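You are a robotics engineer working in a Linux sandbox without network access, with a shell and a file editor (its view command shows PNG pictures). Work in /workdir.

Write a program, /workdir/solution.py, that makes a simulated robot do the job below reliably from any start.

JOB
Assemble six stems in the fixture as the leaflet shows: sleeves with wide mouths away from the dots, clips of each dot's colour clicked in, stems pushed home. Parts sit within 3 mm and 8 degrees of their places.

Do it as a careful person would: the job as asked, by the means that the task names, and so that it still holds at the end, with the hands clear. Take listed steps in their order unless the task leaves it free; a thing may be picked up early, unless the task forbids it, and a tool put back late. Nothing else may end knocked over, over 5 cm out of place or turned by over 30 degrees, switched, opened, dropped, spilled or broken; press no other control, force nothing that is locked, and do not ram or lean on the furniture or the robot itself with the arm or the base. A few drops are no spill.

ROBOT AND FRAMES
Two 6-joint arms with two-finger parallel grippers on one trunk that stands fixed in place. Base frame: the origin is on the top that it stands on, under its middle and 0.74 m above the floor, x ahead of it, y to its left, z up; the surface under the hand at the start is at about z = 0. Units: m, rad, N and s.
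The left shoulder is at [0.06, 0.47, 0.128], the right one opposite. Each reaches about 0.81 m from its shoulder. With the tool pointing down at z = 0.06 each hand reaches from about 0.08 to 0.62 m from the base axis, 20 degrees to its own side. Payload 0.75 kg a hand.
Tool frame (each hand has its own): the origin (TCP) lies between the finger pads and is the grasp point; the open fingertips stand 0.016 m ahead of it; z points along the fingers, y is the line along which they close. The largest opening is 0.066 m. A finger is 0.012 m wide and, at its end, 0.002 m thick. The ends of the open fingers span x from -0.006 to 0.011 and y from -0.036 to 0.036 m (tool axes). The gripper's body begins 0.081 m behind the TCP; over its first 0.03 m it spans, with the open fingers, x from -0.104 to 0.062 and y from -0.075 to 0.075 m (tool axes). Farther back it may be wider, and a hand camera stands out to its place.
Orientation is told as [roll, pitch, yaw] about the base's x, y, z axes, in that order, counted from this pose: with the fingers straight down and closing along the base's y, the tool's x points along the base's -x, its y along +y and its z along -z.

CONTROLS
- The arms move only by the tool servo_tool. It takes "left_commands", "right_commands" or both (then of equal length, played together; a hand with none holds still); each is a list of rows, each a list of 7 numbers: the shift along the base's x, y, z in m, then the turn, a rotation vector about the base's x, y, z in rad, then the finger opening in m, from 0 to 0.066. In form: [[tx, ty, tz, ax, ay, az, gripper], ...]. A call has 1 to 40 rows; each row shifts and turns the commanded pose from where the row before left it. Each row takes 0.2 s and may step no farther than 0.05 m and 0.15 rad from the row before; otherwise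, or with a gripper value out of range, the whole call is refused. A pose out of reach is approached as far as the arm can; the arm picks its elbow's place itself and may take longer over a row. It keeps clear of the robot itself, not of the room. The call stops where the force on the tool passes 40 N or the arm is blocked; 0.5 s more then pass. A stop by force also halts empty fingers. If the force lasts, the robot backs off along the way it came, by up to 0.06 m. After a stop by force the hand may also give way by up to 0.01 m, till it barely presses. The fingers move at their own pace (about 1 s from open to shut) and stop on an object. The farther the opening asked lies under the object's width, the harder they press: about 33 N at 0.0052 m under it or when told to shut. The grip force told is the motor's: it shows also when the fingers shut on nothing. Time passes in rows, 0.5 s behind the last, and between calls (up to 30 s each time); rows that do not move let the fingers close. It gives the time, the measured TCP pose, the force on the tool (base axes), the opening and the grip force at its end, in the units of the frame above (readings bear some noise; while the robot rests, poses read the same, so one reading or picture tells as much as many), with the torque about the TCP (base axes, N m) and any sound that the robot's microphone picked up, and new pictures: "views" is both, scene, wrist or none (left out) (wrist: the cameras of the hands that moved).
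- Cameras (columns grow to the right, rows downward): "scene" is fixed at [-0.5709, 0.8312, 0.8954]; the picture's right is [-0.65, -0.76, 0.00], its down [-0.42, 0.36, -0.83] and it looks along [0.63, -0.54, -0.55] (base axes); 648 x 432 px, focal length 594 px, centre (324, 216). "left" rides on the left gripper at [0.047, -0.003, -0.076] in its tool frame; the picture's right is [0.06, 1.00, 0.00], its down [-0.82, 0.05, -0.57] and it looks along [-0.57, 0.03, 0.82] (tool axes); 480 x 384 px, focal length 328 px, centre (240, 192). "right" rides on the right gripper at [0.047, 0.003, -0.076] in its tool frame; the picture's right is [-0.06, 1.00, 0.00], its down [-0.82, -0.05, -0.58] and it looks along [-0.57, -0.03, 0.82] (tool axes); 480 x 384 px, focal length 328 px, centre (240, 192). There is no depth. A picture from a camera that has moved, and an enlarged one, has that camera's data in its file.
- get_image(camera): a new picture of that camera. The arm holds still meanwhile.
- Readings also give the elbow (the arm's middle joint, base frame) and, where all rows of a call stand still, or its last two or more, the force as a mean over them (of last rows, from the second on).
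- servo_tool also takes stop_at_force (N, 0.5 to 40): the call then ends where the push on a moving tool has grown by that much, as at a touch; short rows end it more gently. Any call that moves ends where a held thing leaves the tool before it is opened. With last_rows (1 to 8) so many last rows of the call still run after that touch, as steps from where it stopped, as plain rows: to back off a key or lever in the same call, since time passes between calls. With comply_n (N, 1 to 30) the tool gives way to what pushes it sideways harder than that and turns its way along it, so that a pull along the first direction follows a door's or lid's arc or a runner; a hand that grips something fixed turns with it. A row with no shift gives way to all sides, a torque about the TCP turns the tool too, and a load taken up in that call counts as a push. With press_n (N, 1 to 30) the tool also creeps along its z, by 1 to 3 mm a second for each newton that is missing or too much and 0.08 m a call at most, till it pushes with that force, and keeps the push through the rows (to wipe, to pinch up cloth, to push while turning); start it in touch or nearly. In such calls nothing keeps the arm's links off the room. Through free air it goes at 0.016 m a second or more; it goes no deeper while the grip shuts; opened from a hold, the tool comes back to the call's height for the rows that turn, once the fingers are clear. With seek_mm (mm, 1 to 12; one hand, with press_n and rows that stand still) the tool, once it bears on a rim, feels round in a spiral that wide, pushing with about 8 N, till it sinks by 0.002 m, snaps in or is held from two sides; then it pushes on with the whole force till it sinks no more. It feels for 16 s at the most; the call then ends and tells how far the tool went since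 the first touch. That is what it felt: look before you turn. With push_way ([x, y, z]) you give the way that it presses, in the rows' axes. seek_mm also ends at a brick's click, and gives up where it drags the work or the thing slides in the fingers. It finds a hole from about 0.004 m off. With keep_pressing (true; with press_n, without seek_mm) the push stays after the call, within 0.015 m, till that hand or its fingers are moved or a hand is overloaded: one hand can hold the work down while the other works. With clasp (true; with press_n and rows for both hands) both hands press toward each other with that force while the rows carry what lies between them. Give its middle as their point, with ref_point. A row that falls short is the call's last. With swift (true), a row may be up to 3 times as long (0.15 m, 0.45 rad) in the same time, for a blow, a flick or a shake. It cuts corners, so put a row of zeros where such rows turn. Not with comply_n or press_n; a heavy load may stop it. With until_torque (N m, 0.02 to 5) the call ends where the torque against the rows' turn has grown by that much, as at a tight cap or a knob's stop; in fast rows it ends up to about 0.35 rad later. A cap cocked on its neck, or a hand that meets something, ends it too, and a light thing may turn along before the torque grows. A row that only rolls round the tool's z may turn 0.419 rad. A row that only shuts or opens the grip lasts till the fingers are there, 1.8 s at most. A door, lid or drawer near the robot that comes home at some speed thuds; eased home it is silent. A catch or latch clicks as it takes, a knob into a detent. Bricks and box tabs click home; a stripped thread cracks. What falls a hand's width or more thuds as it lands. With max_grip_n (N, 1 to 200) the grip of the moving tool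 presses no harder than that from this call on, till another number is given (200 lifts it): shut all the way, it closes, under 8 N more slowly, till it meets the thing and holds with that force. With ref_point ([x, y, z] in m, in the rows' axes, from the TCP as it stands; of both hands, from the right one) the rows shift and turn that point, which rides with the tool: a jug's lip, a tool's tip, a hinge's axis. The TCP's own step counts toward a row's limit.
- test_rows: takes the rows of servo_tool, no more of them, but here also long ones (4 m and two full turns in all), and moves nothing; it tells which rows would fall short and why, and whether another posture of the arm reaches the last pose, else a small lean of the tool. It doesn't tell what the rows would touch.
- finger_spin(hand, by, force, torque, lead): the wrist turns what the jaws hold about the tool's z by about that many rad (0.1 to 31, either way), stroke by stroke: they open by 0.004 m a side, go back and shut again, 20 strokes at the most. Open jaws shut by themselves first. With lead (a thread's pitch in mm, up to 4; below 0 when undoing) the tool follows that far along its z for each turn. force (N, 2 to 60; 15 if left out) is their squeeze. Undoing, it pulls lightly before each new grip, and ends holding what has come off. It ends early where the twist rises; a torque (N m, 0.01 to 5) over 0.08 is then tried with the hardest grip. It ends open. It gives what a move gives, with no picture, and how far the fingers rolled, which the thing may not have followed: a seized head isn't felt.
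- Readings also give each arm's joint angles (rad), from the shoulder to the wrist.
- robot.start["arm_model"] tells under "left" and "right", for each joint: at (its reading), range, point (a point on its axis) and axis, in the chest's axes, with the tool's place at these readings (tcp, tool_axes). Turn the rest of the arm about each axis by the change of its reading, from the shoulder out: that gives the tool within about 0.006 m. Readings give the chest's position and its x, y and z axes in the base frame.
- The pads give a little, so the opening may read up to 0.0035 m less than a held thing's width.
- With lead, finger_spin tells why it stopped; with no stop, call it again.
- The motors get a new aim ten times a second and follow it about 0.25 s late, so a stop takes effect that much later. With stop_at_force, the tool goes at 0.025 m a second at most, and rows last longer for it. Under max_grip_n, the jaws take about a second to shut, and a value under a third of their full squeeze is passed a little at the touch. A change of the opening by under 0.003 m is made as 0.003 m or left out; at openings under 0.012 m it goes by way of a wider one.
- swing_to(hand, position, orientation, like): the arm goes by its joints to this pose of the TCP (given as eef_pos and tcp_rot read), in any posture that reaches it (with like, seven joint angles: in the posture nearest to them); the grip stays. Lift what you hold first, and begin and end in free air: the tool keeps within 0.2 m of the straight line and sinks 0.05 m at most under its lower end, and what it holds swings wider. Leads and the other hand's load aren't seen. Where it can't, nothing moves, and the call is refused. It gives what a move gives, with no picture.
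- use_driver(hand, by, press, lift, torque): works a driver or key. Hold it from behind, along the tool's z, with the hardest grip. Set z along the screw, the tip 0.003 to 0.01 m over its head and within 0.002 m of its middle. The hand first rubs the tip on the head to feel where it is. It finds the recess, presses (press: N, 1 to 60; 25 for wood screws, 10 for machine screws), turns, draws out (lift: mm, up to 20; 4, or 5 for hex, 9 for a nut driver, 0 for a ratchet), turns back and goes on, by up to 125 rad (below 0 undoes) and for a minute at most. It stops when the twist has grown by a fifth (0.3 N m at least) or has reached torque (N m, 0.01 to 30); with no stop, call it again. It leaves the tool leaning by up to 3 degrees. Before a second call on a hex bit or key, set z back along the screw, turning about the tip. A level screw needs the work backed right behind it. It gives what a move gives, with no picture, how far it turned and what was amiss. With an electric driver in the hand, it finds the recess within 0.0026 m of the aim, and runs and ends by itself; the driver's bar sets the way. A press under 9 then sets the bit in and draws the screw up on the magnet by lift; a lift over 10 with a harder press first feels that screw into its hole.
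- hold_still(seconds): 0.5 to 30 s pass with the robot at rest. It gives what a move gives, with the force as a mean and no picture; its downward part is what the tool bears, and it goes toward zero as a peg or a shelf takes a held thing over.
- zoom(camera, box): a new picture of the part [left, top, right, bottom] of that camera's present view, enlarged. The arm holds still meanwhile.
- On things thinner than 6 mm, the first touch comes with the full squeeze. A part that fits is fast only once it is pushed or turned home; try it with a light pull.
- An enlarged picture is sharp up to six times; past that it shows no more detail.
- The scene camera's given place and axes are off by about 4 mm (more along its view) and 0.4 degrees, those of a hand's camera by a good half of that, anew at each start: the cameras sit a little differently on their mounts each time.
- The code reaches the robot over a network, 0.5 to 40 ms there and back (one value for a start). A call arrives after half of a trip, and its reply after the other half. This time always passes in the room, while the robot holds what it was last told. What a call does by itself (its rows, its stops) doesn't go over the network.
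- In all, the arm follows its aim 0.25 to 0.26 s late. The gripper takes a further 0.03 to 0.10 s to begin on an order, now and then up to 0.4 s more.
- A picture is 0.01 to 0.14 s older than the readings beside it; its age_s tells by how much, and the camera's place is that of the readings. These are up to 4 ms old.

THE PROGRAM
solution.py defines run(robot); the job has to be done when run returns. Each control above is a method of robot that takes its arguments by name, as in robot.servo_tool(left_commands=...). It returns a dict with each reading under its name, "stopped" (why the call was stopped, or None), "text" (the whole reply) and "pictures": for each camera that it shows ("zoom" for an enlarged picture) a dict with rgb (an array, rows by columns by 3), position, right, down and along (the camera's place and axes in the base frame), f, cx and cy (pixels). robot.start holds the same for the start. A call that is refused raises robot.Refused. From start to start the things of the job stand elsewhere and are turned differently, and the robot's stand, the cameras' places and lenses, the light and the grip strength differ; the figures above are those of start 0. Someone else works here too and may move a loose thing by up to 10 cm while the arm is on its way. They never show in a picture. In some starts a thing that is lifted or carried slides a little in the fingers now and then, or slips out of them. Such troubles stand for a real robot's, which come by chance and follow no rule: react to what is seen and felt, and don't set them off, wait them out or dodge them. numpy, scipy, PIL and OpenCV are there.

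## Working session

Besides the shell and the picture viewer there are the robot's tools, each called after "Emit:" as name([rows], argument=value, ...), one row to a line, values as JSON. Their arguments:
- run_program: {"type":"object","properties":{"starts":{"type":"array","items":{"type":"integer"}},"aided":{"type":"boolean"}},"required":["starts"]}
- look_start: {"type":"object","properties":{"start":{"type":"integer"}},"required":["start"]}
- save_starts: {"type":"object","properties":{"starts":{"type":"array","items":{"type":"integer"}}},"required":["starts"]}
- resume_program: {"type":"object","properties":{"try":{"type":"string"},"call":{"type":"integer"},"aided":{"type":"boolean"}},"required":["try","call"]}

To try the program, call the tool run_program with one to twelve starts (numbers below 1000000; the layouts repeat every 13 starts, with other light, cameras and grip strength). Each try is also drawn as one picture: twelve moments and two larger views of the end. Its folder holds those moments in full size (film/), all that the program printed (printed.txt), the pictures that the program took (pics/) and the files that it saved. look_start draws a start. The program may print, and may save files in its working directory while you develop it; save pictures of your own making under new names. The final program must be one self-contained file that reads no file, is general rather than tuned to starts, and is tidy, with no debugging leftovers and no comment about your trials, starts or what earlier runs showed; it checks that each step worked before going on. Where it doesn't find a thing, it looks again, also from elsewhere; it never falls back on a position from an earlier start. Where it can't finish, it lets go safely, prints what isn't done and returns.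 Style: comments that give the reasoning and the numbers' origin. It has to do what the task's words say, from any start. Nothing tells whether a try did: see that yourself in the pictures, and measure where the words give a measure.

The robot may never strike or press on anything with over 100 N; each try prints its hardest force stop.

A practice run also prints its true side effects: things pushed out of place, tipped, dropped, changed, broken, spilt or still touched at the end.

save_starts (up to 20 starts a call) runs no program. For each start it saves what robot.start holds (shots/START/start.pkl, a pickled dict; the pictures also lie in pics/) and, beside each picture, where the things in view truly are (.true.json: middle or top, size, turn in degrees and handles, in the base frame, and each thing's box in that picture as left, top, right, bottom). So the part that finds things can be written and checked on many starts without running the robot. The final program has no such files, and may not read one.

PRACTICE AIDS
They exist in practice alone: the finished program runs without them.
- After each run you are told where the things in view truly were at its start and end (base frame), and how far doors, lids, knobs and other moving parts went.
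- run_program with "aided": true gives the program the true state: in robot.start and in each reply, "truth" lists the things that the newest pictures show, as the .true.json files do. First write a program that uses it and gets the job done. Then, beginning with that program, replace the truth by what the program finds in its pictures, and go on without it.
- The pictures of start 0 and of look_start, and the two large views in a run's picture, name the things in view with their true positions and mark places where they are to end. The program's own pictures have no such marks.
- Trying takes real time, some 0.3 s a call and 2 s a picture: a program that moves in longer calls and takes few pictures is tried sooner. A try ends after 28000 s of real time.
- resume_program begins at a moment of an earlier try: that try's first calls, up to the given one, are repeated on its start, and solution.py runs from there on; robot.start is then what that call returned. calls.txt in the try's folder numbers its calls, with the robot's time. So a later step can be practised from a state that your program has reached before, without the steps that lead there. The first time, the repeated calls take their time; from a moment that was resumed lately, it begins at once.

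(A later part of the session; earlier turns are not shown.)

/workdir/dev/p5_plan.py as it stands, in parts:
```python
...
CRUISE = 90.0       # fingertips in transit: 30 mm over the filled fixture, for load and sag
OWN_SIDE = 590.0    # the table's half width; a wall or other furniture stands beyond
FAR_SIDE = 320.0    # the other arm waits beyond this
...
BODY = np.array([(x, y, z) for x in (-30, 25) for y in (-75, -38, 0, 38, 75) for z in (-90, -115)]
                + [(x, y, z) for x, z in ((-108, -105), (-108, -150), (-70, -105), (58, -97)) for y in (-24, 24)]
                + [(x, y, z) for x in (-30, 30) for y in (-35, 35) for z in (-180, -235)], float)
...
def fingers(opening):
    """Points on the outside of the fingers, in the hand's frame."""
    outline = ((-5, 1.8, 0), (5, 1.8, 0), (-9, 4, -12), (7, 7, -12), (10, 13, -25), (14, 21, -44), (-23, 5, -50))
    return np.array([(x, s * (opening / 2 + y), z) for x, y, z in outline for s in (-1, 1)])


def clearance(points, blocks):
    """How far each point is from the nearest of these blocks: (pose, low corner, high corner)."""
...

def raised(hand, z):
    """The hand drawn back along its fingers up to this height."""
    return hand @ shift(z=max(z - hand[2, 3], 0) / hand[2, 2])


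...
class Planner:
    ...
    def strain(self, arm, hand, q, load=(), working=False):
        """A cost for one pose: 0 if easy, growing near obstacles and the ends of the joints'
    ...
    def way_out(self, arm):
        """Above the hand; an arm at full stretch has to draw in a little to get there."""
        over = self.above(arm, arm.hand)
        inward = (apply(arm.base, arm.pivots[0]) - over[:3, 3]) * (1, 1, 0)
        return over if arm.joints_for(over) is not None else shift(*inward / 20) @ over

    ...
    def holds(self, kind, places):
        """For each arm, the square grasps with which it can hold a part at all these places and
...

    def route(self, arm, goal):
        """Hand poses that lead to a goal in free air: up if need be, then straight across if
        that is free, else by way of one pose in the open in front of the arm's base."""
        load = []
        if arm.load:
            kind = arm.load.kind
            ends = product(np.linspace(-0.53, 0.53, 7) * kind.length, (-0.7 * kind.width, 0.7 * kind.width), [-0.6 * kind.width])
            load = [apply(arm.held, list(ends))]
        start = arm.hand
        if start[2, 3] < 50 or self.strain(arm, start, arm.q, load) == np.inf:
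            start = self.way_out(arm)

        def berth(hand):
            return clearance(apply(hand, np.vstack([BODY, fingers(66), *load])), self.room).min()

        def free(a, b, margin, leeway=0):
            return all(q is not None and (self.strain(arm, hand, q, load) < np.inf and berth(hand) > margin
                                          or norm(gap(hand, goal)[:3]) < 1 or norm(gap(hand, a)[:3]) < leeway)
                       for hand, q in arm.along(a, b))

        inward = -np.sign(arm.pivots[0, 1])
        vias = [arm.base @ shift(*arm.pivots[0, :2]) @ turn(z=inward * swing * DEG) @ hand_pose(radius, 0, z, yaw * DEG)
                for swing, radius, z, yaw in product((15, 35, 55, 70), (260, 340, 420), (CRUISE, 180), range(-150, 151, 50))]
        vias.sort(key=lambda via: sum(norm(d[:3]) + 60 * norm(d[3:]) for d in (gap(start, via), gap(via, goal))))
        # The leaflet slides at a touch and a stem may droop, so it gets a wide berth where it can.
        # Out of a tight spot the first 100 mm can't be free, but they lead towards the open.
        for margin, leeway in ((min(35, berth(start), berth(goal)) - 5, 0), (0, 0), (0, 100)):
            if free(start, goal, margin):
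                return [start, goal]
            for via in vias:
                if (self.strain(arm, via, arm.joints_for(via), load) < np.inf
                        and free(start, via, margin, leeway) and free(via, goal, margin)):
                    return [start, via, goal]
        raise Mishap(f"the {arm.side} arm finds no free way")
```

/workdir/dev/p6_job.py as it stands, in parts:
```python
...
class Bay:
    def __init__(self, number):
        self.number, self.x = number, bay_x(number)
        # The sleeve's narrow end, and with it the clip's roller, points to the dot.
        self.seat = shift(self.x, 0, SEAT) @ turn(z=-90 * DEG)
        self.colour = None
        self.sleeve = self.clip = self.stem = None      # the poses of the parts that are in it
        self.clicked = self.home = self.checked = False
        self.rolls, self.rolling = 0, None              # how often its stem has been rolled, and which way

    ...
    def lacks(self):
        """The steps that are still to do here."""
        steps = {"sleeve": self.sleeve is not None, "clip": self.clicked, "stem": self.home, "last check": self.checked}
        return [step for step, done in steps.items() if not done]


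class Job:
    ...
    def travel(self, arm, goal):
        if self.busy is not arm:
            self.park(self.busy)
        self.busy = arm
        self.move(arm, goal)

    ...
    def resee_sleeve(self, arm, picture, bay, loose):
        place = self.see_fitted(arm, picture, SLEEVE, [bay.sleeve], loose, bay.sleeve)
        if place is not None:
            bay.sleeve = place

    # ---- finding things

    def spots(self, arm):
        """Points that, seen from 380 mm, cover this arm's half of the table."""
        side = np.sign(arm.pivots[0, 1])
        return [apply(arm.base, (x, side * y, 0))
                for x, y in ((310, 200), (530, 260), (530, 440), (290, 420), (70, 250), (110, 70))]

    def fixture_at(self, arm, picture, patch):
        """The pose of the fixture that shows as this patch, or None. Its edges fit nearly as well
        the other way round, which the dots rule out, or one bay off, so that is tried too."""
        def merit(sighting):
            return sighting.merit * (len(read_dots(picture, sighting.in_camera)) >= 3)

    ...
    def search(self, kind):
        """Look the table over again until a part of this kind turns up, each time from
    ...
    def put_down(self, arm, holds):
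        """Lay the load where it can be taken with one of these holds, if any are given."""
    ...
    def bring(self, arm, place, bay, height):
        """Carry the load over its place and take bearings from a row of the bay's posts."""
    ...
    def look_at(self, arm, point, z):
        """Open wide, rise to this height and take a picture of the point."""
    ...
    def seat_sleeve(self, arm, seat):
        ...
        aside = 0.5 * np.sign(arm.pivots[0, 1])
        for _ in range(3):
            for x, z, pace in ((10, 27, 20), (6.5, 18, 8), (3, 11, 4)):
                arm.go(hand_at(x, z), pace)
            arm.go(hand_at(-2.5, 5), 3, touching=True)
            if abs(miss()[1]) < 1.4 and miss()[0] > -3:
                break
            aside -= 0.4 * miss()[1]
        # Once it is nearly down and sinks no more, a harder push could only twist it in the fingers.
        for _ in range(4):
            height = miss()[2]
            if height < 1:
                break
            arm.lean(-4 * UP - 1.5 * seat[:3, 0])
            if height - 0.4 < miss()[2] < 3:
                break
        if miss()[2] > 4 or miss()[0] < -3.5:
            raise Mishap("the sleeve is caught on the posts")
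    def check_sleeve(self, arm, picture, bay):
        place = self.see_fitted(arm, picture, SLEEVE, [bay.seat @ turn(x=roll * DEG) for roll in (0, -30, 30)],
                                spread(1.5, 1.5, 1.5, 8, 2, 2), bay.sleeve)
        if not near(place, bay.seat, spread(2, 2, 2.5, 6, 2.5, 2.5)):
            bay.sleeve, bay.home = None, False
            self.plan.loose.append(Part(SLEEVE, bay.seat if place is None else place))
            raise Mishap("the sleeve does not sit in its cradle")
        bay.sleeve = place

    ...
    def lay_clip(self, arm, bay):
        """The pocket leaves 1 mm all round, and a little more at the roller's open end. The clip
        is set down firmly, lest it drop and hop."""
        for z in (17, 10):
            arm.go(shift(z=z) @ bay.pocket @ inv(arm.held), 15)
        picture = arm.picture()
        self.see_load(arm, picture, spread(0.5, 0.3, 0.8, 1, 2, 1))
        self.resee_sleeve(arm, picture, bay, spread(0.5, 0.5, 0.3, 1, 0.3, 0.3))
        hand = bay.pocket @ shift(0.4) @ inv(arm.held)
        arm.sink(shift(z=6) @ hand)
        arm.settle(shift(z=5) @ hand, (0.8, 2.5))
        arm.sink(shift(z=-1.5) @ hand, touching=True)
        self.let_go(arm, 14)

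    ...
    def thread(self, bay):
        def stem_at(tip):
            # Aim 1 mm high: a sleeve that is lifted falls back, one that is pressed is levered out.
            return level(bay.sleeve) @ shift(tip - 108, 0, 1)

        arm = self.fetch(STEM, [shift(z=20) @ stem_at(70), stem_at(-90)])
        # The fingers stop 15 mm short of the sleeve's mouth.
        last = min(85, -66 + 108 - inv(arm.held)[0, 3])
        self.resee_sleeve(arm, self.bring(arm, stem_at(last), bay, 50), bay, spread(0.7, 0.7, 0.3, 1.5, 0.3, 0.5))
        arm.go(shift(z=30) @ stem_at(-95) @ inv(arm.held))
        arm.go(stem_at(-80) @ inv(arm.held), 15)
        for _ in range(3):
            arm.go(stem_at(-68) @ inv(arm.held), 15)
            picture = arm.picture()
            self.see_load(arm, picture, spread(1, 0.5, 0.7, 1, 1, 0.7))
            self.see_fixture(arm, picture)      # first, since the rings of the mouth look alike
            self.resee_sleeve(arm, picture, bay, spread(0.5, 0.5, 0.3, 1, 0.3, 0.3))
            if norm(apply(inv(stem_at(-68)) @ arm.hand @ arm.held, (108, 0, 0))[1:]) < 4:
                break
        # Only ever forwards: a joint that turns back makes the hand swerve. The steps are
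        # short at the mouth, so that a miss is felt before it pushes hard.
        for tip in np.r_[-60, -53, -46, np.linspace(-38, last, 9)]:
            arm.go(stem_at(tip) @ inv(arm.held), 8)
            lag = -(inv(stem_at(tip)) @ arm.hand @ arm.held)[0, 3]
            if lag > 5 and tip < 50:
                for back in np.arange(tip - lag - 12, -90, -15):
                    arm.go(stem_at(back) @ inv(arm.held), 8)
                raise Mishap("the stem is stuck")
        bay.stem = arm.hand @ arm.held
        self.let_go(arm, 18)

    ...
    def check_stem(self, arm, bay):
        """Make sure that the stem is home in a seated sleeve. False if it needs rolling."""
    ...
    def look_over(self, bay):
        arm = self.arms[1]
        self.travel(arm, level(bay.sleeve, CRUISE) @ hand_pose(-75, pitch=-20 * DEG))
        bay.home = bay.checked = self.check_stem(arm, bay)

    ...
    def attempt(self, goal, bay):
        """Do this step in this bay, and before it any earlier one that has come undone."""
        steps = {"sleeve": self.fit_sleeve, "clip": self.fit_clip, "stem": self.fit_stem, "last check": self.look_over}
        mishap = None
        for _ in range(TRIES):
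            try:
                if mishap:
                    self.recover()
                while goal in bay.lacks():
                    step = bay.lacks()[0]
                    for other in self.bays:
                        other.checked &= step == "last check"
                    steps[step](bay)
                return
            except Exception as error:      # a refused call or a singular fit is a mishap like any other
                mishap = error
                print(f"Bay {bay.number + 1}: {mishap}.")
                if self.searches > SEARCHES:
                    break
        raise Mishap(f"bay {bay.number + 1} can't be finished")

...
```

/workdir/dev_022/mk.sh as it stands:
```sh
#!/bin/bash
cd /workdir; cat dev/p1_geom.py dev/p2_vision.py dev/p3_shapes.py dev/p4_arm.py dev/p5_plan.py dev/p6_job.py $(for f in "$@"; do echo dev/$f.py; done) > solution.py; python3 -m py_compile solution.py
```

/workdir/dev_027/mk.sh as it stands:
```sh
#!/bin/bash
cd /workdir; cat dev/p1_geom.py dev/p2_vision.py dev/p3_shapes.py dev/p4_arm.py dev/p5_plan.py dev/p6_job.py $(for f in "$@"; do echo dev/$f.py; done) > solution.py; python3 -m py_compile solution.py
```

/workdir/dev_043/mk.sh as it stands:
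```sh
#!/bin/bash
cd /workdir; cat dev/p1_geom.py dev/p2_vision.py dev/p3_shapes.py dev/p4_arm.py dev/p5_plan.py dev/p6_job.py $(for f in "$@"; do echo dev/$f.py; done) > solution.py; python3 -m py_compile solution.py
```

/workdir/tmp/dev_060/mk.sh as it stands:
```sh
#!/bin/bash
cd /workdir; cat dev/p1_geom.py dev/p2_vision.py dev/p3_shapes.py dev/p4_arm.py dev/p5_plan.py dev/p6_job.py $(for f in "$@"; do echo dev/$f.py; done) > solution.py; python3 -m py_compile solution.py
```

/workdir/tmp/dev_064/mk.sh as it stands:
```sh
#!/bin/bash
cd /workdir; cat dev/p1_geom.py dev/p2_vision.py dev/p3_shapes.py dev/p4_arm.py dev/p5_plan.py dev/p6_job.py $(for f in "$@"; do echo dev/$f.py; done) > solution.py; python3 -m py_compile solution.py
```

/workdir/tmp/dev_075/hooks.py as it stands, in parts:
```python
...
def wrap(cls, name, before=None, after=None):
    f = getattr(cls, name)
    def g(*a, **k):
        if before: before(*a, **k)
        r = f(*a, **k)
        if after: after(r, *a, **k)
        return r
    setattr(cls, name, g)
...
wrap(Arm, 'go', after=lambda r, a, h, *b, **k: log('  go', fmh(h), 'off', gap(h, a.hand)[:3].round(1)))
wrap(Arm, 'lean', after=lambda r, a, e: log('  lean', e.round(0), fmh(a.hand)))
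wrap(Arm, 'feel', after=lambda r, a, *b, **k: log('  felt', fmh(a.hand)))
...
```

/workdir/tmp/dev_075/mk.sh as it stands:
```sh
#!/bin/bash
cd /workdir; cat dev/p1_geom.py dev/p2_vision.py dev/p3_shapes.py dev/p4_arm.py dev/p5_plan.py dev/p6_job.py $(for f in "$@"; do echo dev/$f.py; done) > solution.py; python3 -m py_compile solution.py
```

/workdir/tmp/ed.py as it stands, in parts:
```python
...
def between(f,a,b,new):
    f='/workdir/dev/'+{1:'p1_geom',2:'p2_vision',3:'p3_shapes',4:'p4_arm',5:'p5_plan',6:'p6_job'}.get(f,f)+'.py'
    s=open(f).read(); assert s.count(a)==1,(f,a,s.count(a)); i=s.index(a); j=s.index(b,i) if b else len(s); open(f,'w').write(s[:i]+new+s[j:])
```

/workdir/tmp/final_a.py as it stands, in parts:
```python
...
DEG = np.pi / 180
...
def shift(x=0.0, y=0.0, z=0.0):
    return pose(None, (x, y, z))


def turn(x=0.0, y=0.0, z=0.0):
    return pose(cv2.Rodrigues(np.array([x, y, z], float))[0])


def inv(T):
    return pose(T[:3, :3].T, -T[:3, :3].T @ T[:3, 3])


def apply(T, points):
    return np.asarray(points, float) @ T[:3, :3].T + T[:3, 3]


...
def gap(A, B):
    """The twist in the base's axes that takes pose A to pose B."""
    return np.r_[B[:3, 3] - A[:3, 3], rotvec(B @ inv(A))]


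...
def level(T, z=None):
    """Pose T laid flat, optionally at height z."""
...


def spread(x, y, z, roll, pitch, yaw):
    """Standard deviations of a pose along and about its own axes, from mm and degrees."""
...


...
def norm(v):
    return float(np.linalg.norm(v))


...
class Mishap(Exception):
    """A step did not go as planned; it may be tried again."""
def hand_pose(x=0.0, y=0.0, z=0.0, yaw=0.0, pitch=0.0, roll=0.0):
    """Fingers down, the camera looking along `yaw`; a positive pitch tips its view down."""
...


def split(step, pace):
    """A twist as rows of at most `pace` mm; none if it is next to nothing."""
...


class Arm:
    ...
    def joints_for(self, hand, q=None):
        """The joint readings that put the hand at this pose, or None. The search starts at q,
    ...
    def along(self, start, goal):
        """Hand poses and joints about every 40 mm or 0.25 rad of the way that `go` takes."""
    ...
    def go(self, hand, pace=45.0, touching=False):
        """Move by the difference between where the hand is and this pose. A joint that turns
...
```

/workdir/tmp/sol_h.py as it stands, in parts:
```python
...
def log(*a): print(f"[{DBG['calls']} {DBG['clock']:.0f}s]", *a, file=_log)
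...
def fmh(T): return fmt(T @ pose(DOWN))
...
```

View /workdir/tmp/a.png

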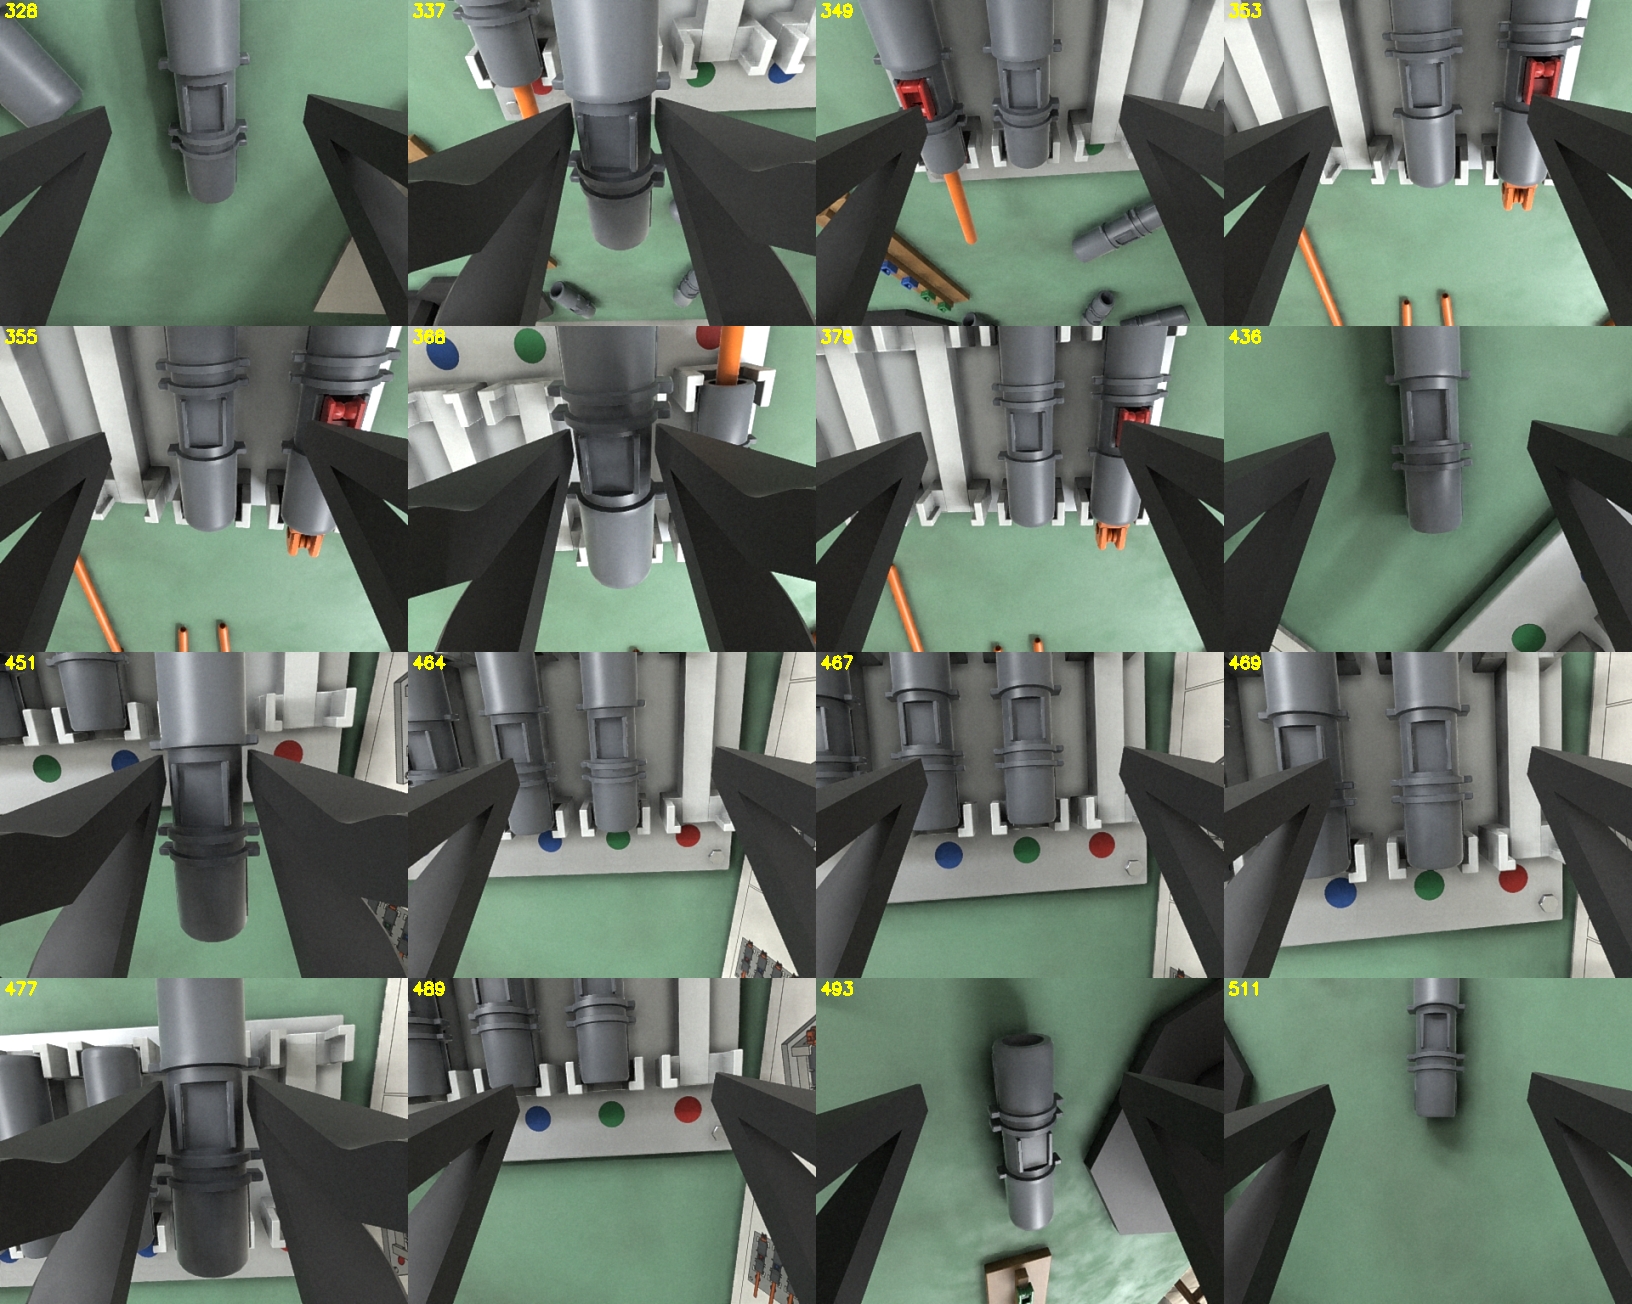

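```bash
cd /workdir; cat > tmp/sc.py <<'E'
import re,glob,collections,numpy as np
S=collections.defaultdict(list)
for f in sorted(glob.glob('runs/0[67]*/log.txt')):
    if int(f[5:8])<66: continue
    step=None;last=None;k=0
    for l in open(f):
        if ' STEP ' in l: step=l.split('STEP ')[1].split()[0]; k=0
        if 'CHOSE' in l: k=0
        if ' match ' in l: last=l.split('match ')[1].split()[0]
        if 'located' in l and last=='sleeve' and step in('clip','stem'):
            k+=1; S[step,min(k,5)].append(float(re.search(r'score ([\d.]+)',l).group(1)))
for k in sorted(S):
    a=np.array(S[k]); print(k,len(a),'<.45:',(a<.45).sum(),'<.35:',(a<.35).sum(),np.percentile(a,[1,5,25,50]).round(2), np.sort(a)[:8])
E
python3 tmp/sc.py; grep -h "located\|MISHAP" runs/078_start301/log.txt runs/077_start301/log.txt 2>/dev/null | head
```

```text
('clip', 1) 72 <.45: 0 <.35: 0 [0.59 0.61 0.66 0.7 ] [0.59 0.59 0.6  0.6  0.61 0.62 0.62 0.62]
('clip', 2) 72 <.45: 0 <.35: 0 [0.56 0.58 0.63 0.66] [0.56 0.56 0.57 0.58 0.58 0.6  0.61 0.61]
('clip', 3) 72 <.45: 0 <.35: 0 [0.57 0.59 0.64 0.67] [0.57 0.57 0.57 0.58 0.59 0.6  0.6  0.6 ]
('stem', 1) 77 <.45: 10 <.35: 2 [0.   0.41 0.58 0.65] [0.   0.   0.35 0.4  0.41 0.41 0.42 0.42]
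('stem', 2) 77 <.45: 0 <.35: 0 [0.53 0.6  0.67 0.71] [0.51 0.53 0.58 0.58 0.6  0.63 0.63 0.64]
('stem', 3) 77 <.45: 0 <.35: 0 [0.61 0.63 0.65 0.67] [0.59 0.62 0.62 0.62 0.63 0.63 0.63 0.63]
('stem', 4) 19 <.45: 0 <.35: 0 [0.62 0.62 0.64 0.65] [0.62 0.62 0.62 0.63 0.63 0.64 0.64 0.64]
('stem', 5) 3 <.45: 0 <.35: 0 [0.65 0.65 0.66 0.66] [0.65 0.66 0.66]
```

```bash
cd /workdir; cat tmp/ed.py; cat dev/x27.py; cat dev/x26.py | head -40
```

```text
def sub(f,a,b):
    f='/workdir/dev/'+{1:'p1_geom',2:'p2_vision',3:'p3_shapes',4:'p4_arm',5:'p5_plan',6:'p6_job'}.get(f,f)+'.py'
    s=open(f).read(); assert s.count(a)==1,(f,a,s.count(a)); open(f,'w').write(s.replace(a,b))
def between(f,a,b,new):
    f='/workdir/dev/'+{1:'p1_geom',2:'p2_vision',3:'p3_shapes',4:'p4_arm',5:'p5_plan',6:'p6_job'}.get(f,f)+'.py'
    s=open(f).read(); assert s.count(a)==1,(f,a,s.count(a)); i=s.index(a); j=s.index(b,i) if b else len(s); open(f,'w').write(s[:i]+new+s[j:])
def drop(robot, job, bay, x, y, yaw, on):
    arm = job.fetch(SLEEVE, [bay.seat, bay.seat @ shift(z=26) @ turn(y=-TILT)])
    hand = shift(x, y, 92) @ turn(z=yaw * DEG) @ inv(arm.held)
    job.travel(arm, hand); arm.grip(50); arm.go(shift(z=15) @ hand); arm.grip(0)
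    arm.go(shift(*on, 15) @ hand)
    log('TRUTH dropped', [t for t in allthings(robot) if 'sle' in t[0]])
    job.recover()
    job.attempt('sleeve', bay)

def main(robot):
    job = load_job(robot, '/workdir/runs/064_start241/ck/sleeve2.pkl')
    for bay, args in zip(job.bays[2:], [(30, -50, -70, (-30, 60)), (60, 10, -120, (-20, 30)), (-20, -40, -60, (70, 40)), (50, -75, -100, (40, 70))]):
        drop(robot, job, bay, *args)
    job.withdraw()
    log('FINAL', allthings(robot))
def main(robot):
    job = load_job(robot, '/workdir/runs/064_start240/ck/stem2.pkl')
    arm = job.busy = job.arms[1]; DBG['calls'] = 662
    part = min((p for p in job.plan.loose if p.kind is STEM), key=lambda p: norm(p.pose[:2, 3] - (-26, 295)))
    job.plan.loose.remove(part)
    arm.take(part, inv(grasp_pose(-50, 0, -12, 4)), Grasp(0, None, 26, True))
    arm.origin = hand_pose(-24, 360, 90); arm.opening = 0.0
    job.holds['stem'] = job.plan.holds(STEM, [level(job.bays[2].sleeve) @ shift(-198)])
    job.recover()
    while not arm.load: job.pick(*job.choose(STEM))
    job.put_down(arm, job.holds['stem'])
    T = job.plan.loose[-1].pose; log('AT', fmt(T))
    def shoot():
        p = arm.picture(); arm.sight(p, ROD, T, spread(3, 3, 1, 1, 1, 1))
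    arm.opening = 66.0
    for yaw, d, dist in ((-90, 0, 300), (-30, 20, 300), (0, -30, 300), (30, 0, 380), (90, 30, 300), (-120, -30, 380), (15, 0, 240), (-60, 0, 380), (60, 0, 300), (120, 0, 300), (0, 40, 300)):
        h = job.plan.viewpoint(arm, T[:3, 3] + (d, d, 0), dist, yaws=[yaw])
        if h is not None: job.travel(arm, h); shoot()
    for end in (0, 180):
        for spot, pitch in ((-50, -12), (-30, -6), (-12, 0)):
            h = raised(T @ turn(z=end * DEG) @ grasp_pose(spot, 0, pitch, 4), 90)
            if job.plan.cost(arm, [h]) < np.inf: job.travel(arm, h); shoot()
    arm.go(shift(z=5) @ arm.hand)
```

```bash
cd /workdir; cp -r dev tmp/dev_076; cat > tmp/e1.py <<'E'
import sys; sys.path.insert(0,'/workdir/tmp'); from ed import *
sub(5,'''def raised(hand, z):''','''def underside(arm, droop):
    """Points under the arm's load in the hand's frame, were it to hang down from the pads at this slope."""
    if not arm.load:
        return []
    kind, pads = arm.load.kind, inv(arm.held)[0, 3]
    return [apply(arm.held, [(x, side * 0.7 * kind.width, -0.6 * kind.width - droop * abs(x - pads))
                             for x in np.linspace(-0.53, 0.53, 7) * kind.length for side in (-1, 1)])]


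def raised(hand, z):''')
between(5,'''    def route(self, arm, goal):''',None,'''    def route(self, arm, goal):
        """Hand poses that lead to a goal in free air: up if need be, then straight across if that is
        free, else by way of one pose, either higher still or in the open in front of the arm's base."""
        start, load = arm.hand, underside(arm, 0)
        if start[2, 3] < 50 or self.strain(arm, start, arm.q, load) == np.inf:
            start = self.way_out(arm)

        def berth(hand):
            return clearance(apply(hand, np.vstack([BODY, fingers(66), *load])), self.room).min()

        def free(a, b, hanging, margin, leeway=0):
            return all(q is not None and (self.strain(arm, hand, q, hanging) < np.inf and berth(hand) > margin
                                          or norm(gap(hand, goal)[:3]) < 1 or norm(gap(hand, a)[:3]) < leeway)
                       for hand, q in arm.along(a, b))

        inward = -np.sign(arm.pivots[0, 1])
        vias = [arm.base @ shift(*arm.pivots[0, :2]) @ turn(z=inward * swing * DEG) @ hand_pose(radius, 0, z, yaw * DEG)
                for swing, radius, z, yaw in product((15, 35, 55, 70), (260, 340, 420), (CRUISE, 180), range(-150, 151, 50))]
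        vias += [shift(z=30) @ start] if arm.load else []
        vias.sort(key=lambda via: sum(norm(d[:3]) + 60 * norm(d[3:]) for d in (gap(start, via), gap(via, goal))))
        # Where it can be had, a load gets room to tip, and the leaflet, which slides at a touch, a wide
        # berth. Out of a tight spot the first 100 mm can't be free, but they lead towards the open.
        wide = min(35, berth(start), berth(goal)) - 5
        for hanging, margin, leeway in ((underside(arm, DROOP), wide, 0), (load, wide, 0), (load, 0, 0), (load, 0, 100)):
            if free(start, goal, hanging, margin):
                return [start, goal]
            for via in vias:
                if (self.strain(arm, via, arm.joints_for(via), hanging) < np.inf
                        and free(start, via, hanging, margin, leeway) and free(via, goal, hanging, margin)):
                    return [start, via, goal]
        raise Mishap(f"the {arm.side} arm finds no free way")
''')
sub(5,'''OWN_SIDE = 590.0 ''','''DROOP = 0.2         # a stem can tip in the fingers by 11 degrees, which is 30 mm at its far end
OWN_SIDE = 590.0 ''')

sub(6,'''        self.rolls, self.rolling = 0, None  ''','''        self.suspect, self.alarms = False, 0            # whether its sleeve may have been knocked, and how often it seemed so
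        self.rolls, self.rolling = 0, None  ''')
sub(6,'''        steps = {"sleeve": self.sleeve is not None, "clip": self.clicked, "stem": self.home, "last check": self.checked}
''','''        steps = {"sleeve": self.sleeve is not None, "second look": not self.suspect,
                 "clip": self.clicked, "stem": self.home, "last check": self.checked}
''')
sub(6,'''        if place is not None:
            bay.sleeve = place

''','''        if place is not None:
            bay.sleeve = place
        return place is not None

    def confirm_sleeve(self, arm, picture, bay):
        """The same from close by, where a sleeve can't fail to show unless it has been knocked.
        After two alarms, though, the pictures are taken to be at fault."""
        if not self.resee_sleeve(arm, picture, bay, spread(0.5, 0.5, 0.3, 1, 0.3, 0.3)) and bay.alarms < 2:
            bay.suspect, bay.alarms = True, bay.alarms + 1
            raise Mishap("the sleeve does not show where it was")

''')
sub(6,'''        # Once it is nearly down and sinks no more, a harder push could only twist it in the fingers.
        for _ in range(4):''','''        # The joints' friction may swallow the first three pushes. Once it is nearly down and sinks
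        # no more, a harder one could only twist it in the fingers.
        for _ in range(6):''')
sub(6,'''                                spread(1.5, 1.5, 1.5, 8, 2, 2), bay.sleeve)
''','''                                spread(1.5, 1.5, 1.5, 8, 2, 2), bay.sleeve)
        bay.suspect = False
''')
sub(6,'''        bay.sleeve = place

    # ---- the clips''','''        bay.sleeve = place

    def hover(self, bay):
        """The left arm, which reaches all the wide mouths, brought over this bay's."""
        self.travel(self.arms[1], level(bay.sleeve, CRUISE) @ hand_pose(-75, pitch=-20 * DEG))
        return self.arms[1]

    def inspect(self, bay):
        """See whether a sleeve still sits, with no load in the way."""
        if self.busy.load:
            self.put_down(self.busy, self.holds[self.busy.load.kind.name])
        arm = self.hover(bay)
        self.check_sleeve(arm, self.look_at(arm, apply(bay.sleeve, (-30, 0, 0)), CRUISE), bay)

    # ---- the clips''')
sub(6,'''        self.resee_sleeve(arm, picture, bay, spread(0.5, 0.5, 0.3, 1, 0.3, 0.3))
        hand = bay.pocket''','''        self.confirm_sleeve(arm, picture, bay)
        hand = bay.pocket''')
sub(6,'''            self.resee_sleeve(arm, picture, bay, spread(0.5, 0.5, 0.3, 1, 0.3, 0.3))
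            if norm''','''            self.confirm_sleeve(arm, picture, bay)
            if norm''')
sub(6,'''        self.resee_sleeve(arm, self.bring(arm, stem_at(last), bay, 50), bay, spread(0.7, 0.7, 0.3, 1.5, 0.3, 0.5))
        arm.go(shift(z=30) @ stem_at(-95) @ inv(arm.held))''','''        self.resee_sleeve(arm, self.bring(arm, stem_at(last), bay, 68), bay, spread(0.7, 0.7, 0.3, 1.5, 0.3, 0.5))
        arm.go(shift(z=40) @ stem_at(-95) @ inv(arm.held))''')
sub(6,'''            if lag > 5 and tip < 50:
''','''            if lag > 5 and tip < 50:
                bay.suspect = True
''')
sub(6,'''        arm = self.arms[1]
        self.travel(arm, level(bay.sleeve, CRUISE) @ hand_pose(-75, pitch=-20 * DEG))
        bay.home = bay.checked = self.check_stem(arm, bay)''','''        bay.home = bay.checked = self.check_stem(self.hover(bay), bay)''')
sub(6,'''        steps = {"sleeve": self.fit_sleeve, "clip": self.fit_clip, "stem": self.fit_stem, "last check": self.look_over}
''','''        steps = {"sleeve": self.fit_sleeve, "second look": self.inspect,
                 "clip": self.fit_clip, "stem": self.fit_stem, "last check": self.look_over}
''')
sub('hooks','''wrap(Arm, 'lean',''','''wrap(Planner, 'route', after=lambda r, p, a, g: len(r) > 2 and log('  VIA', a.load and a.load.kind.name, fmh(r[0]), fmh(r[1])))
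wrap(Arm, 'lean',''')
E
python3 tmp/e1.py && dev/mk.sh hooks && awk 'length>130' dev/p?_*.py
```

```text
(no output)
```

Emit:
run_program(starts=[311,301])

```text
start 311: the program ran to its end; ended at 1277 s after 801 calls; force stops 1, the hardest at 43 N; side effects: none; picture: runs/079_start311/film.png
truly, at the start (base frame, m): large grey sleeve middle [0.16, 0.09, 0.013], turned 22.0 degrees; thick orange stem middle [0.232, 0.296, 0.006], turned -92.0 degrees; large grey sleeve middle [0.21, -0.442, 0.013], turned -69.0 degrees; thick orange stem middle [0.286, 0.333, 0.006], turned -87.0 degrees; large grey sleeve middle [0.442, -0.167, 0.013], turned 39.0 degrees; thick orange stem middle [0.131, 0.272, 0.006], turned -109.0 degrees; large grey sleeve middle [0.382, -0.389, 0.013], turned 80.0 degrees; thick orange stem middle [0.342, 0.347, 0.006], turned -94.0 degrees; large grey sleeve middle [0.515, -0.35, 0.013], turned 2.0 degrees; thick orange stem middle [0.419, 0.236, 0.006], turned -90.0 degrees; large grey sleeve middle [0.479, -0.439, 0.013], turned -148.0 degrees; thick orange stem middle [0.55, 0.423, 0.006], turned -7.0 degrees; cordless inspection lamp middle [0.101, 0.739, 0.238], turned -145.0 degrees; clip board middle [0.146, -0.231, 0.008], turned -73.0 degrees
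truly, at the end (base frame, m): large grey sleeve middle [0.245, 0.001, 0.043], turned -90.0 degrees; thick orange stem middle [0.246, -0.031, 0.04], turned -90.0 degrees; large grey sleeve middle [0.485, 0.002, 0.043], turned -90.0 degrees; thick orange stem middle [0.286, 0.333, 0.006], turned -87.0 degrees; large grey sleeve middle [0.293, 0.001, 0.043], turned -90.0 degrees; thick orange stem middle [0.131, 0.272, 0.006], turned -109.0 degrees; large grey sleeve middle [0.437, 0.002, 0.043], turned -90.0 degrees; thick orange stem middle [0.342, 0.347, 0.006], turned -94.0 degrees; large grey sleeve middle [0.389, 0.002, 0.043], turned -90.0 degrees; thick orange stem middle [0.419, 0.236, 0.006], turned -90.0 degrees; large grey sleeve middle [0.341, 0.001, 0.043], turned -90.0 degrees; thick orange stem middle [0.55, 0.423, 0.006], turned -7.0 degrees; red clip middle [0.245, -0.002, 0.055], turned -91.0 degrees; blue clip middle [0.389, -0.001, 0.055], turned -90.0 degrees; green clip middle [0.437, -0.001, 0.055], turned -93.0 degrees; blue clip middle [0.293, -0.002, 0.055], turned -90.0 degrees
Bay 1: the stem is stuck.
Bay 1: the stem is not home.
Bay 5: the right arm was stopped.
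Bay 5: the fingers don't get down beside the green clip.
Bay 5: the fingers don't get down beside the green clip.
Bay 5: the fingers don't get down beside the green clip.
Bay 6: something is in the way to the red clip.
Bay 6: the fingers don't get down beside the red clip.
Bay 6: the fingers don't get down beside the red clip.
Bay 6: something is in the way to the red clip.
Bay 6: something is in the way to the red clip.
Bay 6: something is in the way to the red clip.
Bay 6: something is in the way to the red clip.
Bay 6: something is in the way to the red clip.
Bay 6: something is in the way to the red clip.
Bay 6: something is in the way to the red clip.
Bay 6: something is in the way to the red clip.
Bay 6: something is in the way to the red clip.
Giving up: bay 6 can't be finished.
Not done: bay 1 (last check), bay 2 (stem, last check), bay 3 (stem, last check), bay 4 (stem, last check), bay 5 (stem, last check), bay 6 (clip, stem, last check).

start 301: the program ran to its end; ended at 1328 s after 876 calls; force stops 0; side effects: none; picture: runs/079_start301/film.png
truly, at the start (base frame, m): large grey sleeve middle [0.073, -0.16, 0.013], turned 55.0 degrees; thick orange stem middle [0.043, 0.183, 0.006], turned -173.0 degrees; large grey sleeve middle [0.438, -0.38, 0.013], turned 99.0 degrees; thick orange stem middle [0.231, 0.299, 0.006], turned -88.0 degrees; large grey sleeve middle [0.361, -0.236, 0.013], turned 166.0 degrees; thick orange stem middle [0.272, 0.311, 0.006], turned -92.0 degrees; large grey sleeve middle [0.269, -0.23, 0.013], turned -86.0 degrees; thick orange stem middle [0.335, 0.272, 0.006], turned -91.0 degrees; large grey sleeve middle [0.3, -0.131, 0.013], turned 11.0 degrees; thick orange stem middle [0.174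, 0.379, 0.006], turned -92.0 degrees; large grey sleeve middle [0.307, -0.378, 0.013], turned 96.0 degrees; thick orange stem middle [0.519, 0.357, 0.006], turned 52.0 degrees; clip board middle [0.207, -0.294, 0.008], turned -91.0 degrees; cordless inspection lamp middle [0.051, 0.739, 0.238], turned -145.0 degrees
truly, at the end (base frame, m): large grey sleeve middle [0.244, 0.001, 0.043], turned -90.0 degrees; thick orange stem middle [0.194, -0.031, 0.04], turned -90.0 degrees; large grey sleeve middle [0.339, 0.001, 0.043], turned -90.0 degrees; thick orange stem middle [0.244, -0.031, 0.04], turned -90.0 degrees; large grey sleeve middle [0.436, 0.001, 0.043], turned -90.0 degrees; thick orange stem middle [0.292, -0.031, 0.04], turned -90.0 degrees; large grey sleeve middle [0.388, 0.001, 0.043], turned -90.0 degrees; thick orange stem middle [0.387, -0.031, 0.04], turned -90.0 degrees; large grey sleeve middle [0.195, 0.001, 0.043], turned -90.0 degrees; thick orange stem middle [0.436, -0.031, 0.04], turned -90.0 degrees; large grey sleeve middle [0.291, 0.001, 0.043], turned -90.0 degrees; thick orange stem middle [0.338, -0.031, 0.04], turned -90.0 degrees; red clip middle [0.195, -0.002, 0.055], turned -91.0 degrees; blue clip middle [0.244, -0.002, 0.055], turned -93.0 degrees; red clip middle [0.436, -0.002, 0.055], turned -91.0 degrees; clip board middle [0.207, -0.294, 0.008], turned -91.0 degrees
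Bay 2: the sleeve is caught on the posts.
Bay 2: the clip has not clicked in.
Bay 2: the fingers did not close on the blue clip.
Bay 2: the fingers did not close on the blue clip.
All six stems are assembled.
```

```bash
cd /workdir; grep -n "MISHAP\|STEP\|CHOSE\|VIA" runs/079_start311/log.txt | cut -c1-200
```

```text
292:[32 66s]   VIA None (-151.9,-510.7,273.1|2.0,13.9,60.1) (-66.6,-406.0,179.5|-0.0,0.0,163.8)
485:[62 132s]   VIA None (-87.3,529.2,259.5|-0.9,13.2,-90.1) (-55.2,400.3,179.4|0.1,0.0,-115.6)
614:[67 154s] STEP sleeve 0 real 129s
615:[67 154s]  CHOSE ('sleeve', '(-205.6,87.8,12.5|0.0,0.0,21.0)', 'left', 1.0, '(0.1,0.0,-5.3|0.0,8.0,0.0)', 'square')
692:[95 200s] STEP clip 0 real 148s
693:[95 200s]  CHOSE ('red clip', '(-251.6,-141.1,20.0|0.0,0.0,-74.4)', 'right', 2.0, '(-1.4,0.0,-0.6|0.0,16.0,0.0)', 'square')
696:[96 205s]   VIA None (22.6,-434.5,203.2|-2.0,2.1,-1.6) (-165.6,-258.3,89.3|0.0,-0.0,-46.2)
764:[126 242s] STEP stem 0 real 163s
765:[126 242s]  CHOSE ('stem', '(-131.6,288.8,5.5|0.0,0.0,-92.0)', 'left', 4.6, '(-46.7,0.0,-2.0|0.0,-24.0,0.0)', 'square')
773:[129 251s]  CHOSE ('stem', '(-132.2,296.3,5.5|0.0,0.0,-92.2)', 'left', 4.4, '(-47.5,0.0,-2.5|0.0,-18.0,0.0)', 'square')
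800:[144 266s]   VIA stem (-127.2,368.2,90.0|0.0,-17.6,-91.9) (-54.7,399.6,89.1|0.0,-0.1,-65.6)
839:[158 288s] MISHAP the stem is stuck
869:[172 309s]  CHOSE ('stem', '(-118.6,159.1,5.5|0.0,0.0,-31.2)', 'left', 0.0, '(-48.3,0.0,-3.0|0.0,-12.0,0.0)', 'square')
975:[219 372s] MISHAP the stem is not home
1005:[230 387s] STEP sleeve 1 real 224s
1006:[230 387s]  CHOSE ('sleeve', '(75.1,-168.2,12.5|0.0,0.0,38.7)', 'right', 0.0, '(1.6,0.0,-6.0|0.0,0.0,0.0)', 'square')
1075:[254 426s] STEP sleeve 2 real 242s
1076:[254 426s]  CHOSE ('sleeve', '(109.8,-441.4,12.5|0.0,0.0,-147.5)', 'right', 0.0, '(0.1,0.0,-5.3|0.0,8.0,0.0)', 'square')
1151:[281 464s] STEP sleeve 3 real 260s
1152:[281 464s]  CHOSE ('sleeve', '(145.2,-352.0,12.5|0.0,0.0,1.6)', 'right', 3.0, '(-1.4,0.0,-4.6|0.0,16.0,0.0)', 'square')
1153:[281 464s]   VIA None (-24.0,1.8,90.5|-0.4,1.1,-90.1) (32.4,-234.1,88.9|0.1,-0.1,-65.9)
1226:[307 502s] STEP sleeve 4 real 280s
1227:[307 502s]  CHOSE ('sleeve', '(11.2,-387.8,12.5|0.0,0.0,80.2)', 'right', 0.0, '(-3.9,0.0,-3.5|0.0,30.0,0.0)', 'square')
1262:[317 523s]   VIA sleeve (25.6,-350.2,89.2|-0.3,30.5,79.4) (32.1,-234.5,179.1|0.0,-0.1,-16.0)
1299:[332 546s] STEP sleeve 5 real 303s
1300:[332 546s]  CHOSE ('sleeve', '(-160.0,-440.1,12.5|0.0,0.0,-68.3)', 'right', 4.6, '(41.0,-1.9,-5.7|18.0,0.0,180.0)', 'SHUNT')
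1349:[350 579s]  CHOSE ('sleeve', '(-134.3,-399.7,12.5|0.0,0.0,-38.3)', 'right', 0.7, '(-3.9,0.0,-3.5|0.0,30.0,0.0)', 'square')
1386:[361 598s]   VIA sleeve (-99.1,-421.8,89.3|0.2,30.1,-39.8) (30.9,-233.7,179.7|0.1,-0.1,-65.8)
1423:[376 618s] STEP clip 1 real 338s
1424:[376 618s]  CHOSE ('blue clip', '(-218.2,-249.9,20.0|0.0,0.0,-73.9)', 'right', 1.7, '(0.7,0.0,-1.3|0.0,-8.0,0.0)', 'square')
1500:[410 659s] STEP clip 2 real 353s
1501:[410 659s]  CHOSE ('green clip', '(-196.1,-319.9,20.0|0.0,0.0,-73.3)', 'right', 3.8, '(2.3,-0.0,0.3|0.0,28.0,180.0)', 'SHUNT')
1538:[428 688s]  CHOSE ('green clip', '(-166.0,-250.2,3.5|0.0,0.0,-73.9)', 'right', 0.8, '(0.0,0.0,-2.0|0.0,0.0,180.0)', 'square')
1630:[460 726s] STEP clip 3 real 380s
1631:[460 726s]  CHOSE ('blue clip', '(-229.0,-214.0,20.0|0.0,0.0,-73.5)', 'right', 4.2, '(-0.7,0.0,-1.3|0.0,-8.0,180.0)', 'square')
1701:[491 762s] STEP clip 4 real 395s
1702:[491 762s]  CHOSE ('green clip', '(-207.2,-286.2,20.0|0.0,0.0,-74.6)', 'right', 1.2, '(1.3,0.0,-0.7|0.0,-15.0,0.0)', 'SHUNT')
1732:[505 786s] MISHAP the right arm was stopped
1748:[514 798s]  CHOSE ('green clip', '(-179.9,-258.0,3.5|0.0,0.0,-43.6)', 'right', 0.0, '(-2.0,0.0,-0.0|0.0,23.0,0.0)', 'square')
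1778:[517 802s]  CHOSE ('green clip', '(-176.4,-252.6,5.4|-90.0,0.0,129.5)', 'right', 1.2, '(-1.3,0.0,-0.7|0.0,15.0,0.0)', 'SHUNT')
1817:[525 817s] MISHAP the fingers don't get down beside the green clip
1820:[526 819s]  CHOSE ('green clip', '(-175.5,-253.1,5.4|-90.0,0.0,131.2)', 'right', 1.7, '(0.0,0.0,-2.0|0.0,0.0,0.0)', 'SHUNT')
1859:[534 829s] MISHAP the fingers don't get down beside the green clip
1862:[535 830s]  CHOSE ('green clip', '(-176.0,-252.6,5.4|-90.0,0.0,130.1)', 'right', 1.7, '(0.0,0.0,-2.0|0.0,0.0,180.0)', 'SHUNT')
1901:[543 844s] MISHAP the fingers don't get down beside the green clip
1904:[544 846s]  CHOSE ('green clip', '(-175.7,-253.1,5.4|-90.0,0.0,129.0)', 'right', 2.3, '(2.3,-0.0,0.3|0.0,28.0,180.0)', 'SHUNT')
1961:[562 873s]  CHOSE ('green clip', '(-145.9,-284.7,5.4|-90.0,0.0,-168.6)', 'right', 3.3, '(0.0,0.7,0.9|-0.0,38.0,90.0)', 'SHUNT')
1991:[565 879s]  CHOSE ('green clip', '(-145.1,-283.8,5.4|-90.0,0.0,11.8)', 'right', 3.3, '(0.0,0.7,0.9|-0.0,38.0,90.0)', 'SHUNT')
2052:[585 916s]  CHOSE ('green clip', '(-152.7,-222.3,3.5|0.0,0.0,9.9)', 'right', 0.0, '(-2.0,0.0,-0.0|0.0,23.0,0.0)', 'square')
2115:[594 931s]  CHOSE ('green clip', '(-131.9,-282.4,3.5|0.0,0.0,18.9)', 'right', 0.0, '(-2.0,0.0,-0.0|0.0,23.0,0.0)', 'square')
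2209:[627 975s] STEP clip 5 real 482s
2210:[627 975s]  CHOSE ('red clip', '(-239.8,-177.6,20.0|0.0,0.0,-74.0)', 'right', 2.0, '(0.0,0.0,-2.0|0.0,0.0,0.0)', 'SHUNT')
2246:[645 999s]  CHOSE ('red clip', '(-236.9,-178.2,3.5|0.0,0.0,-45.1)', 'right', 0.0, '(-2.5,0.0,0.5|0.0,30.0,0.0)', 'square')
2283:[652 1008s] MISHAP something is in the way to the red clip
2286:[653 1009s]  CHOSE ('red clip', '(-239.2,-171.9,3.5|0.0,0.0,-45.0)', 'right', 1.1, '(-2.5,0.0,0.5|0.0,-30.0,180.0)', 'square')
2314:[655 1016s]  CHOSE ('red clip', '(-247.7,-162.0,4.0|180.0,0.0,138.8)', 'right', 1.7, '(-0.7,0.0,0.9|0.0,38.0,180.0)', 'SHUNT')
2342:[657 1023s]  CHOSE ('red clip', '(-243.6,-168.5,3.5|0.0,0.0,-45.4)', 'right', 1.3, '(-2.5,0.0,0.5|0.0,-30.0,180.0)', 'square')
2381:[665 1039s] MISHAP the fingers don't get down beside the red clip
2384:[666 1041s]  CHOSE ('red clip', '(-249.5,-160.1,3.5|0.0,0.0,-43.7)', 'right', 3.8, '(-2.5,0.0,0.5|0.0,30.0,0.0)', 'square')
2423:[674 1055s] MISHAP the fingers don't get down beside the red clip
2426:[675 1057s]  CHOSE ('red clip', '(-241.4,-167.6,3.5|0.0,0.0,-48.6)', 'right', 3.8, '(-2.5,0.0,0.5|0.0,-30.0,180.0)', 'square')
2454:[677 1063s]  CHOSE ('red clip', '(-245.6,-160.0,8.5|-141.1,90.0,0.0)', 'right', 1.2, '(1.3,0.0,-0.7|0.0,-15.0,0.0)', 'SHUNT')
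2513:[697 1092s]  CHOSE ('red clip', '(-226.9,-172.6,8.5|-75.4,90.0,0.0)', 'right', 3.3, '(0.7,0.0,0.9|0.0,38.0,0.0)', 'SHUNT')
2543:[700 1097s]  CHOSE ('red clip', '(-226.0,-175.1,3.5|0.0,0.0,-126.6)', 'right', 0.1, '(0.0,0.0,-2.0|0.0,0.0,180.0)', 'SHUNT')
2571:[702 1101s]  CHOSE ('red clip', '(-225.7,-169.7,8.5|-143.7,-90.0,0.0)', 'right', 0.0, '(0.0,0.0,-2.0|0.0,0.0,180.0)', 'SHUNT')
2599:[704 1104s]  CHOSE ('red clip', '(-226.6,-170.8,8.5|29.8,-90.0,0.0)', 'right', 0.0, '(0.0,0.0,-2.0|0.0,0.0,0.0)', 'SHUNT')
2662:[725 1136s]  CHOSE ('red clip', '(-223.9,-167.8,8.5|127.4,-90.0,0.0)', 'right', 0.7, '(-0.7,0.0,0.9|0.0,38.0,180.0)', 'SHUNT')
2692:[728 1144s]  CHOSE ('red clip', '(-224.9,-175.6,3.5|0.0,0.0,-49.6)', 'right', 3.7, '(-2.5,0.0,0.5|0.0,-30.0,180.0)', 'square')
2729:[735 1159s] MISHAP something is in the way to the red clip
2732:[736 1161s]  CHOSE ('red clip', '(-227.9,-172.7,3.5|0.0,0.0,-51.0)', 'right', 5.6, '(-2.0,0.0,-0.0|0.0,23.0,0.0)', 'square')
2769:[743 1174s] MISHAP something is in the way to the red clip
2772:[744 1176s]  CHOSE ('red clip', '(-223.2,-173.9,3.5|0.0,0.0,-50.4)', 'right', 6.0, '(-2.5,0.0,0.5|0.0,30.0,0.0)', 'square')
2809:[751 1184s] MISHAP something is in the way to the red clip
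2812:[752 1186s]  CHOSE ('red clip', '(-224.2,-171.6,3.5|0.0,0.0,-52.0)', 'right', 6.7, '(-2.5,0.0,0.5|0.0,-30.0,180.0)', 'square')
2849:[759 1200s] MISHAP something is in the way to the red clip
2852:[760 1202s]  CHOSE ('red clip', '(-229.4,-163.5,3.5|0.0,0.0,-48.5)', 'right', 0.8, '(0.0,0.0,-2.0|0.0,0.0,0.0)', 'SHUNT')
2889:[767 1214s] MISHAP something is in the way to the red clip
2892:[768 1216s]  CHOSE ('red clip', '(-221.3,-171.0,3.5|0.0,0.0,-47.6)', 'right', 0.1, '(0.0,0.0,-2.0|0.0,0.0,180.0)', 'SHUNT')
2929:[775 1229s] MISHAP something is in the way to the red clip
2932:[776 1231s]  CHOSE ('red clip', '(-225.0,-166.0,3.5|0.0,0.0,-49.7)', 'right', 1.2, '(-1.3,0.0,-0.7|0.0,15.0,0.0)', 'SHUNT')
2969:[783 1243s] MISHAP something is in the way to the red clip
2972:[784 1245s]  CHOSE ('red clip', '(-223.2,-169.0,3.5|0.0,0.0,-50.3)', 'right', 1.2, '(-1.3,0.0,-0.7|0.0,-15.0,180.0)', 'SHUNT')
3009:[791 1258s] MISHAP something is in the way to the red clip
3012:[792 1260s]  CHOSE ('red clip', '(-225.8,-164.7,3.5|0.0,0.0,-49.1)', 'right', 3.1, '(0.0,0.0,-2.0|0.0,0.0,0.0)', 'SHUNT')
3049:[799 1272s] MISHAP something is in the way to the red clip
3050:[799 1272s] MISHAP bay 6 can't be finished
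```

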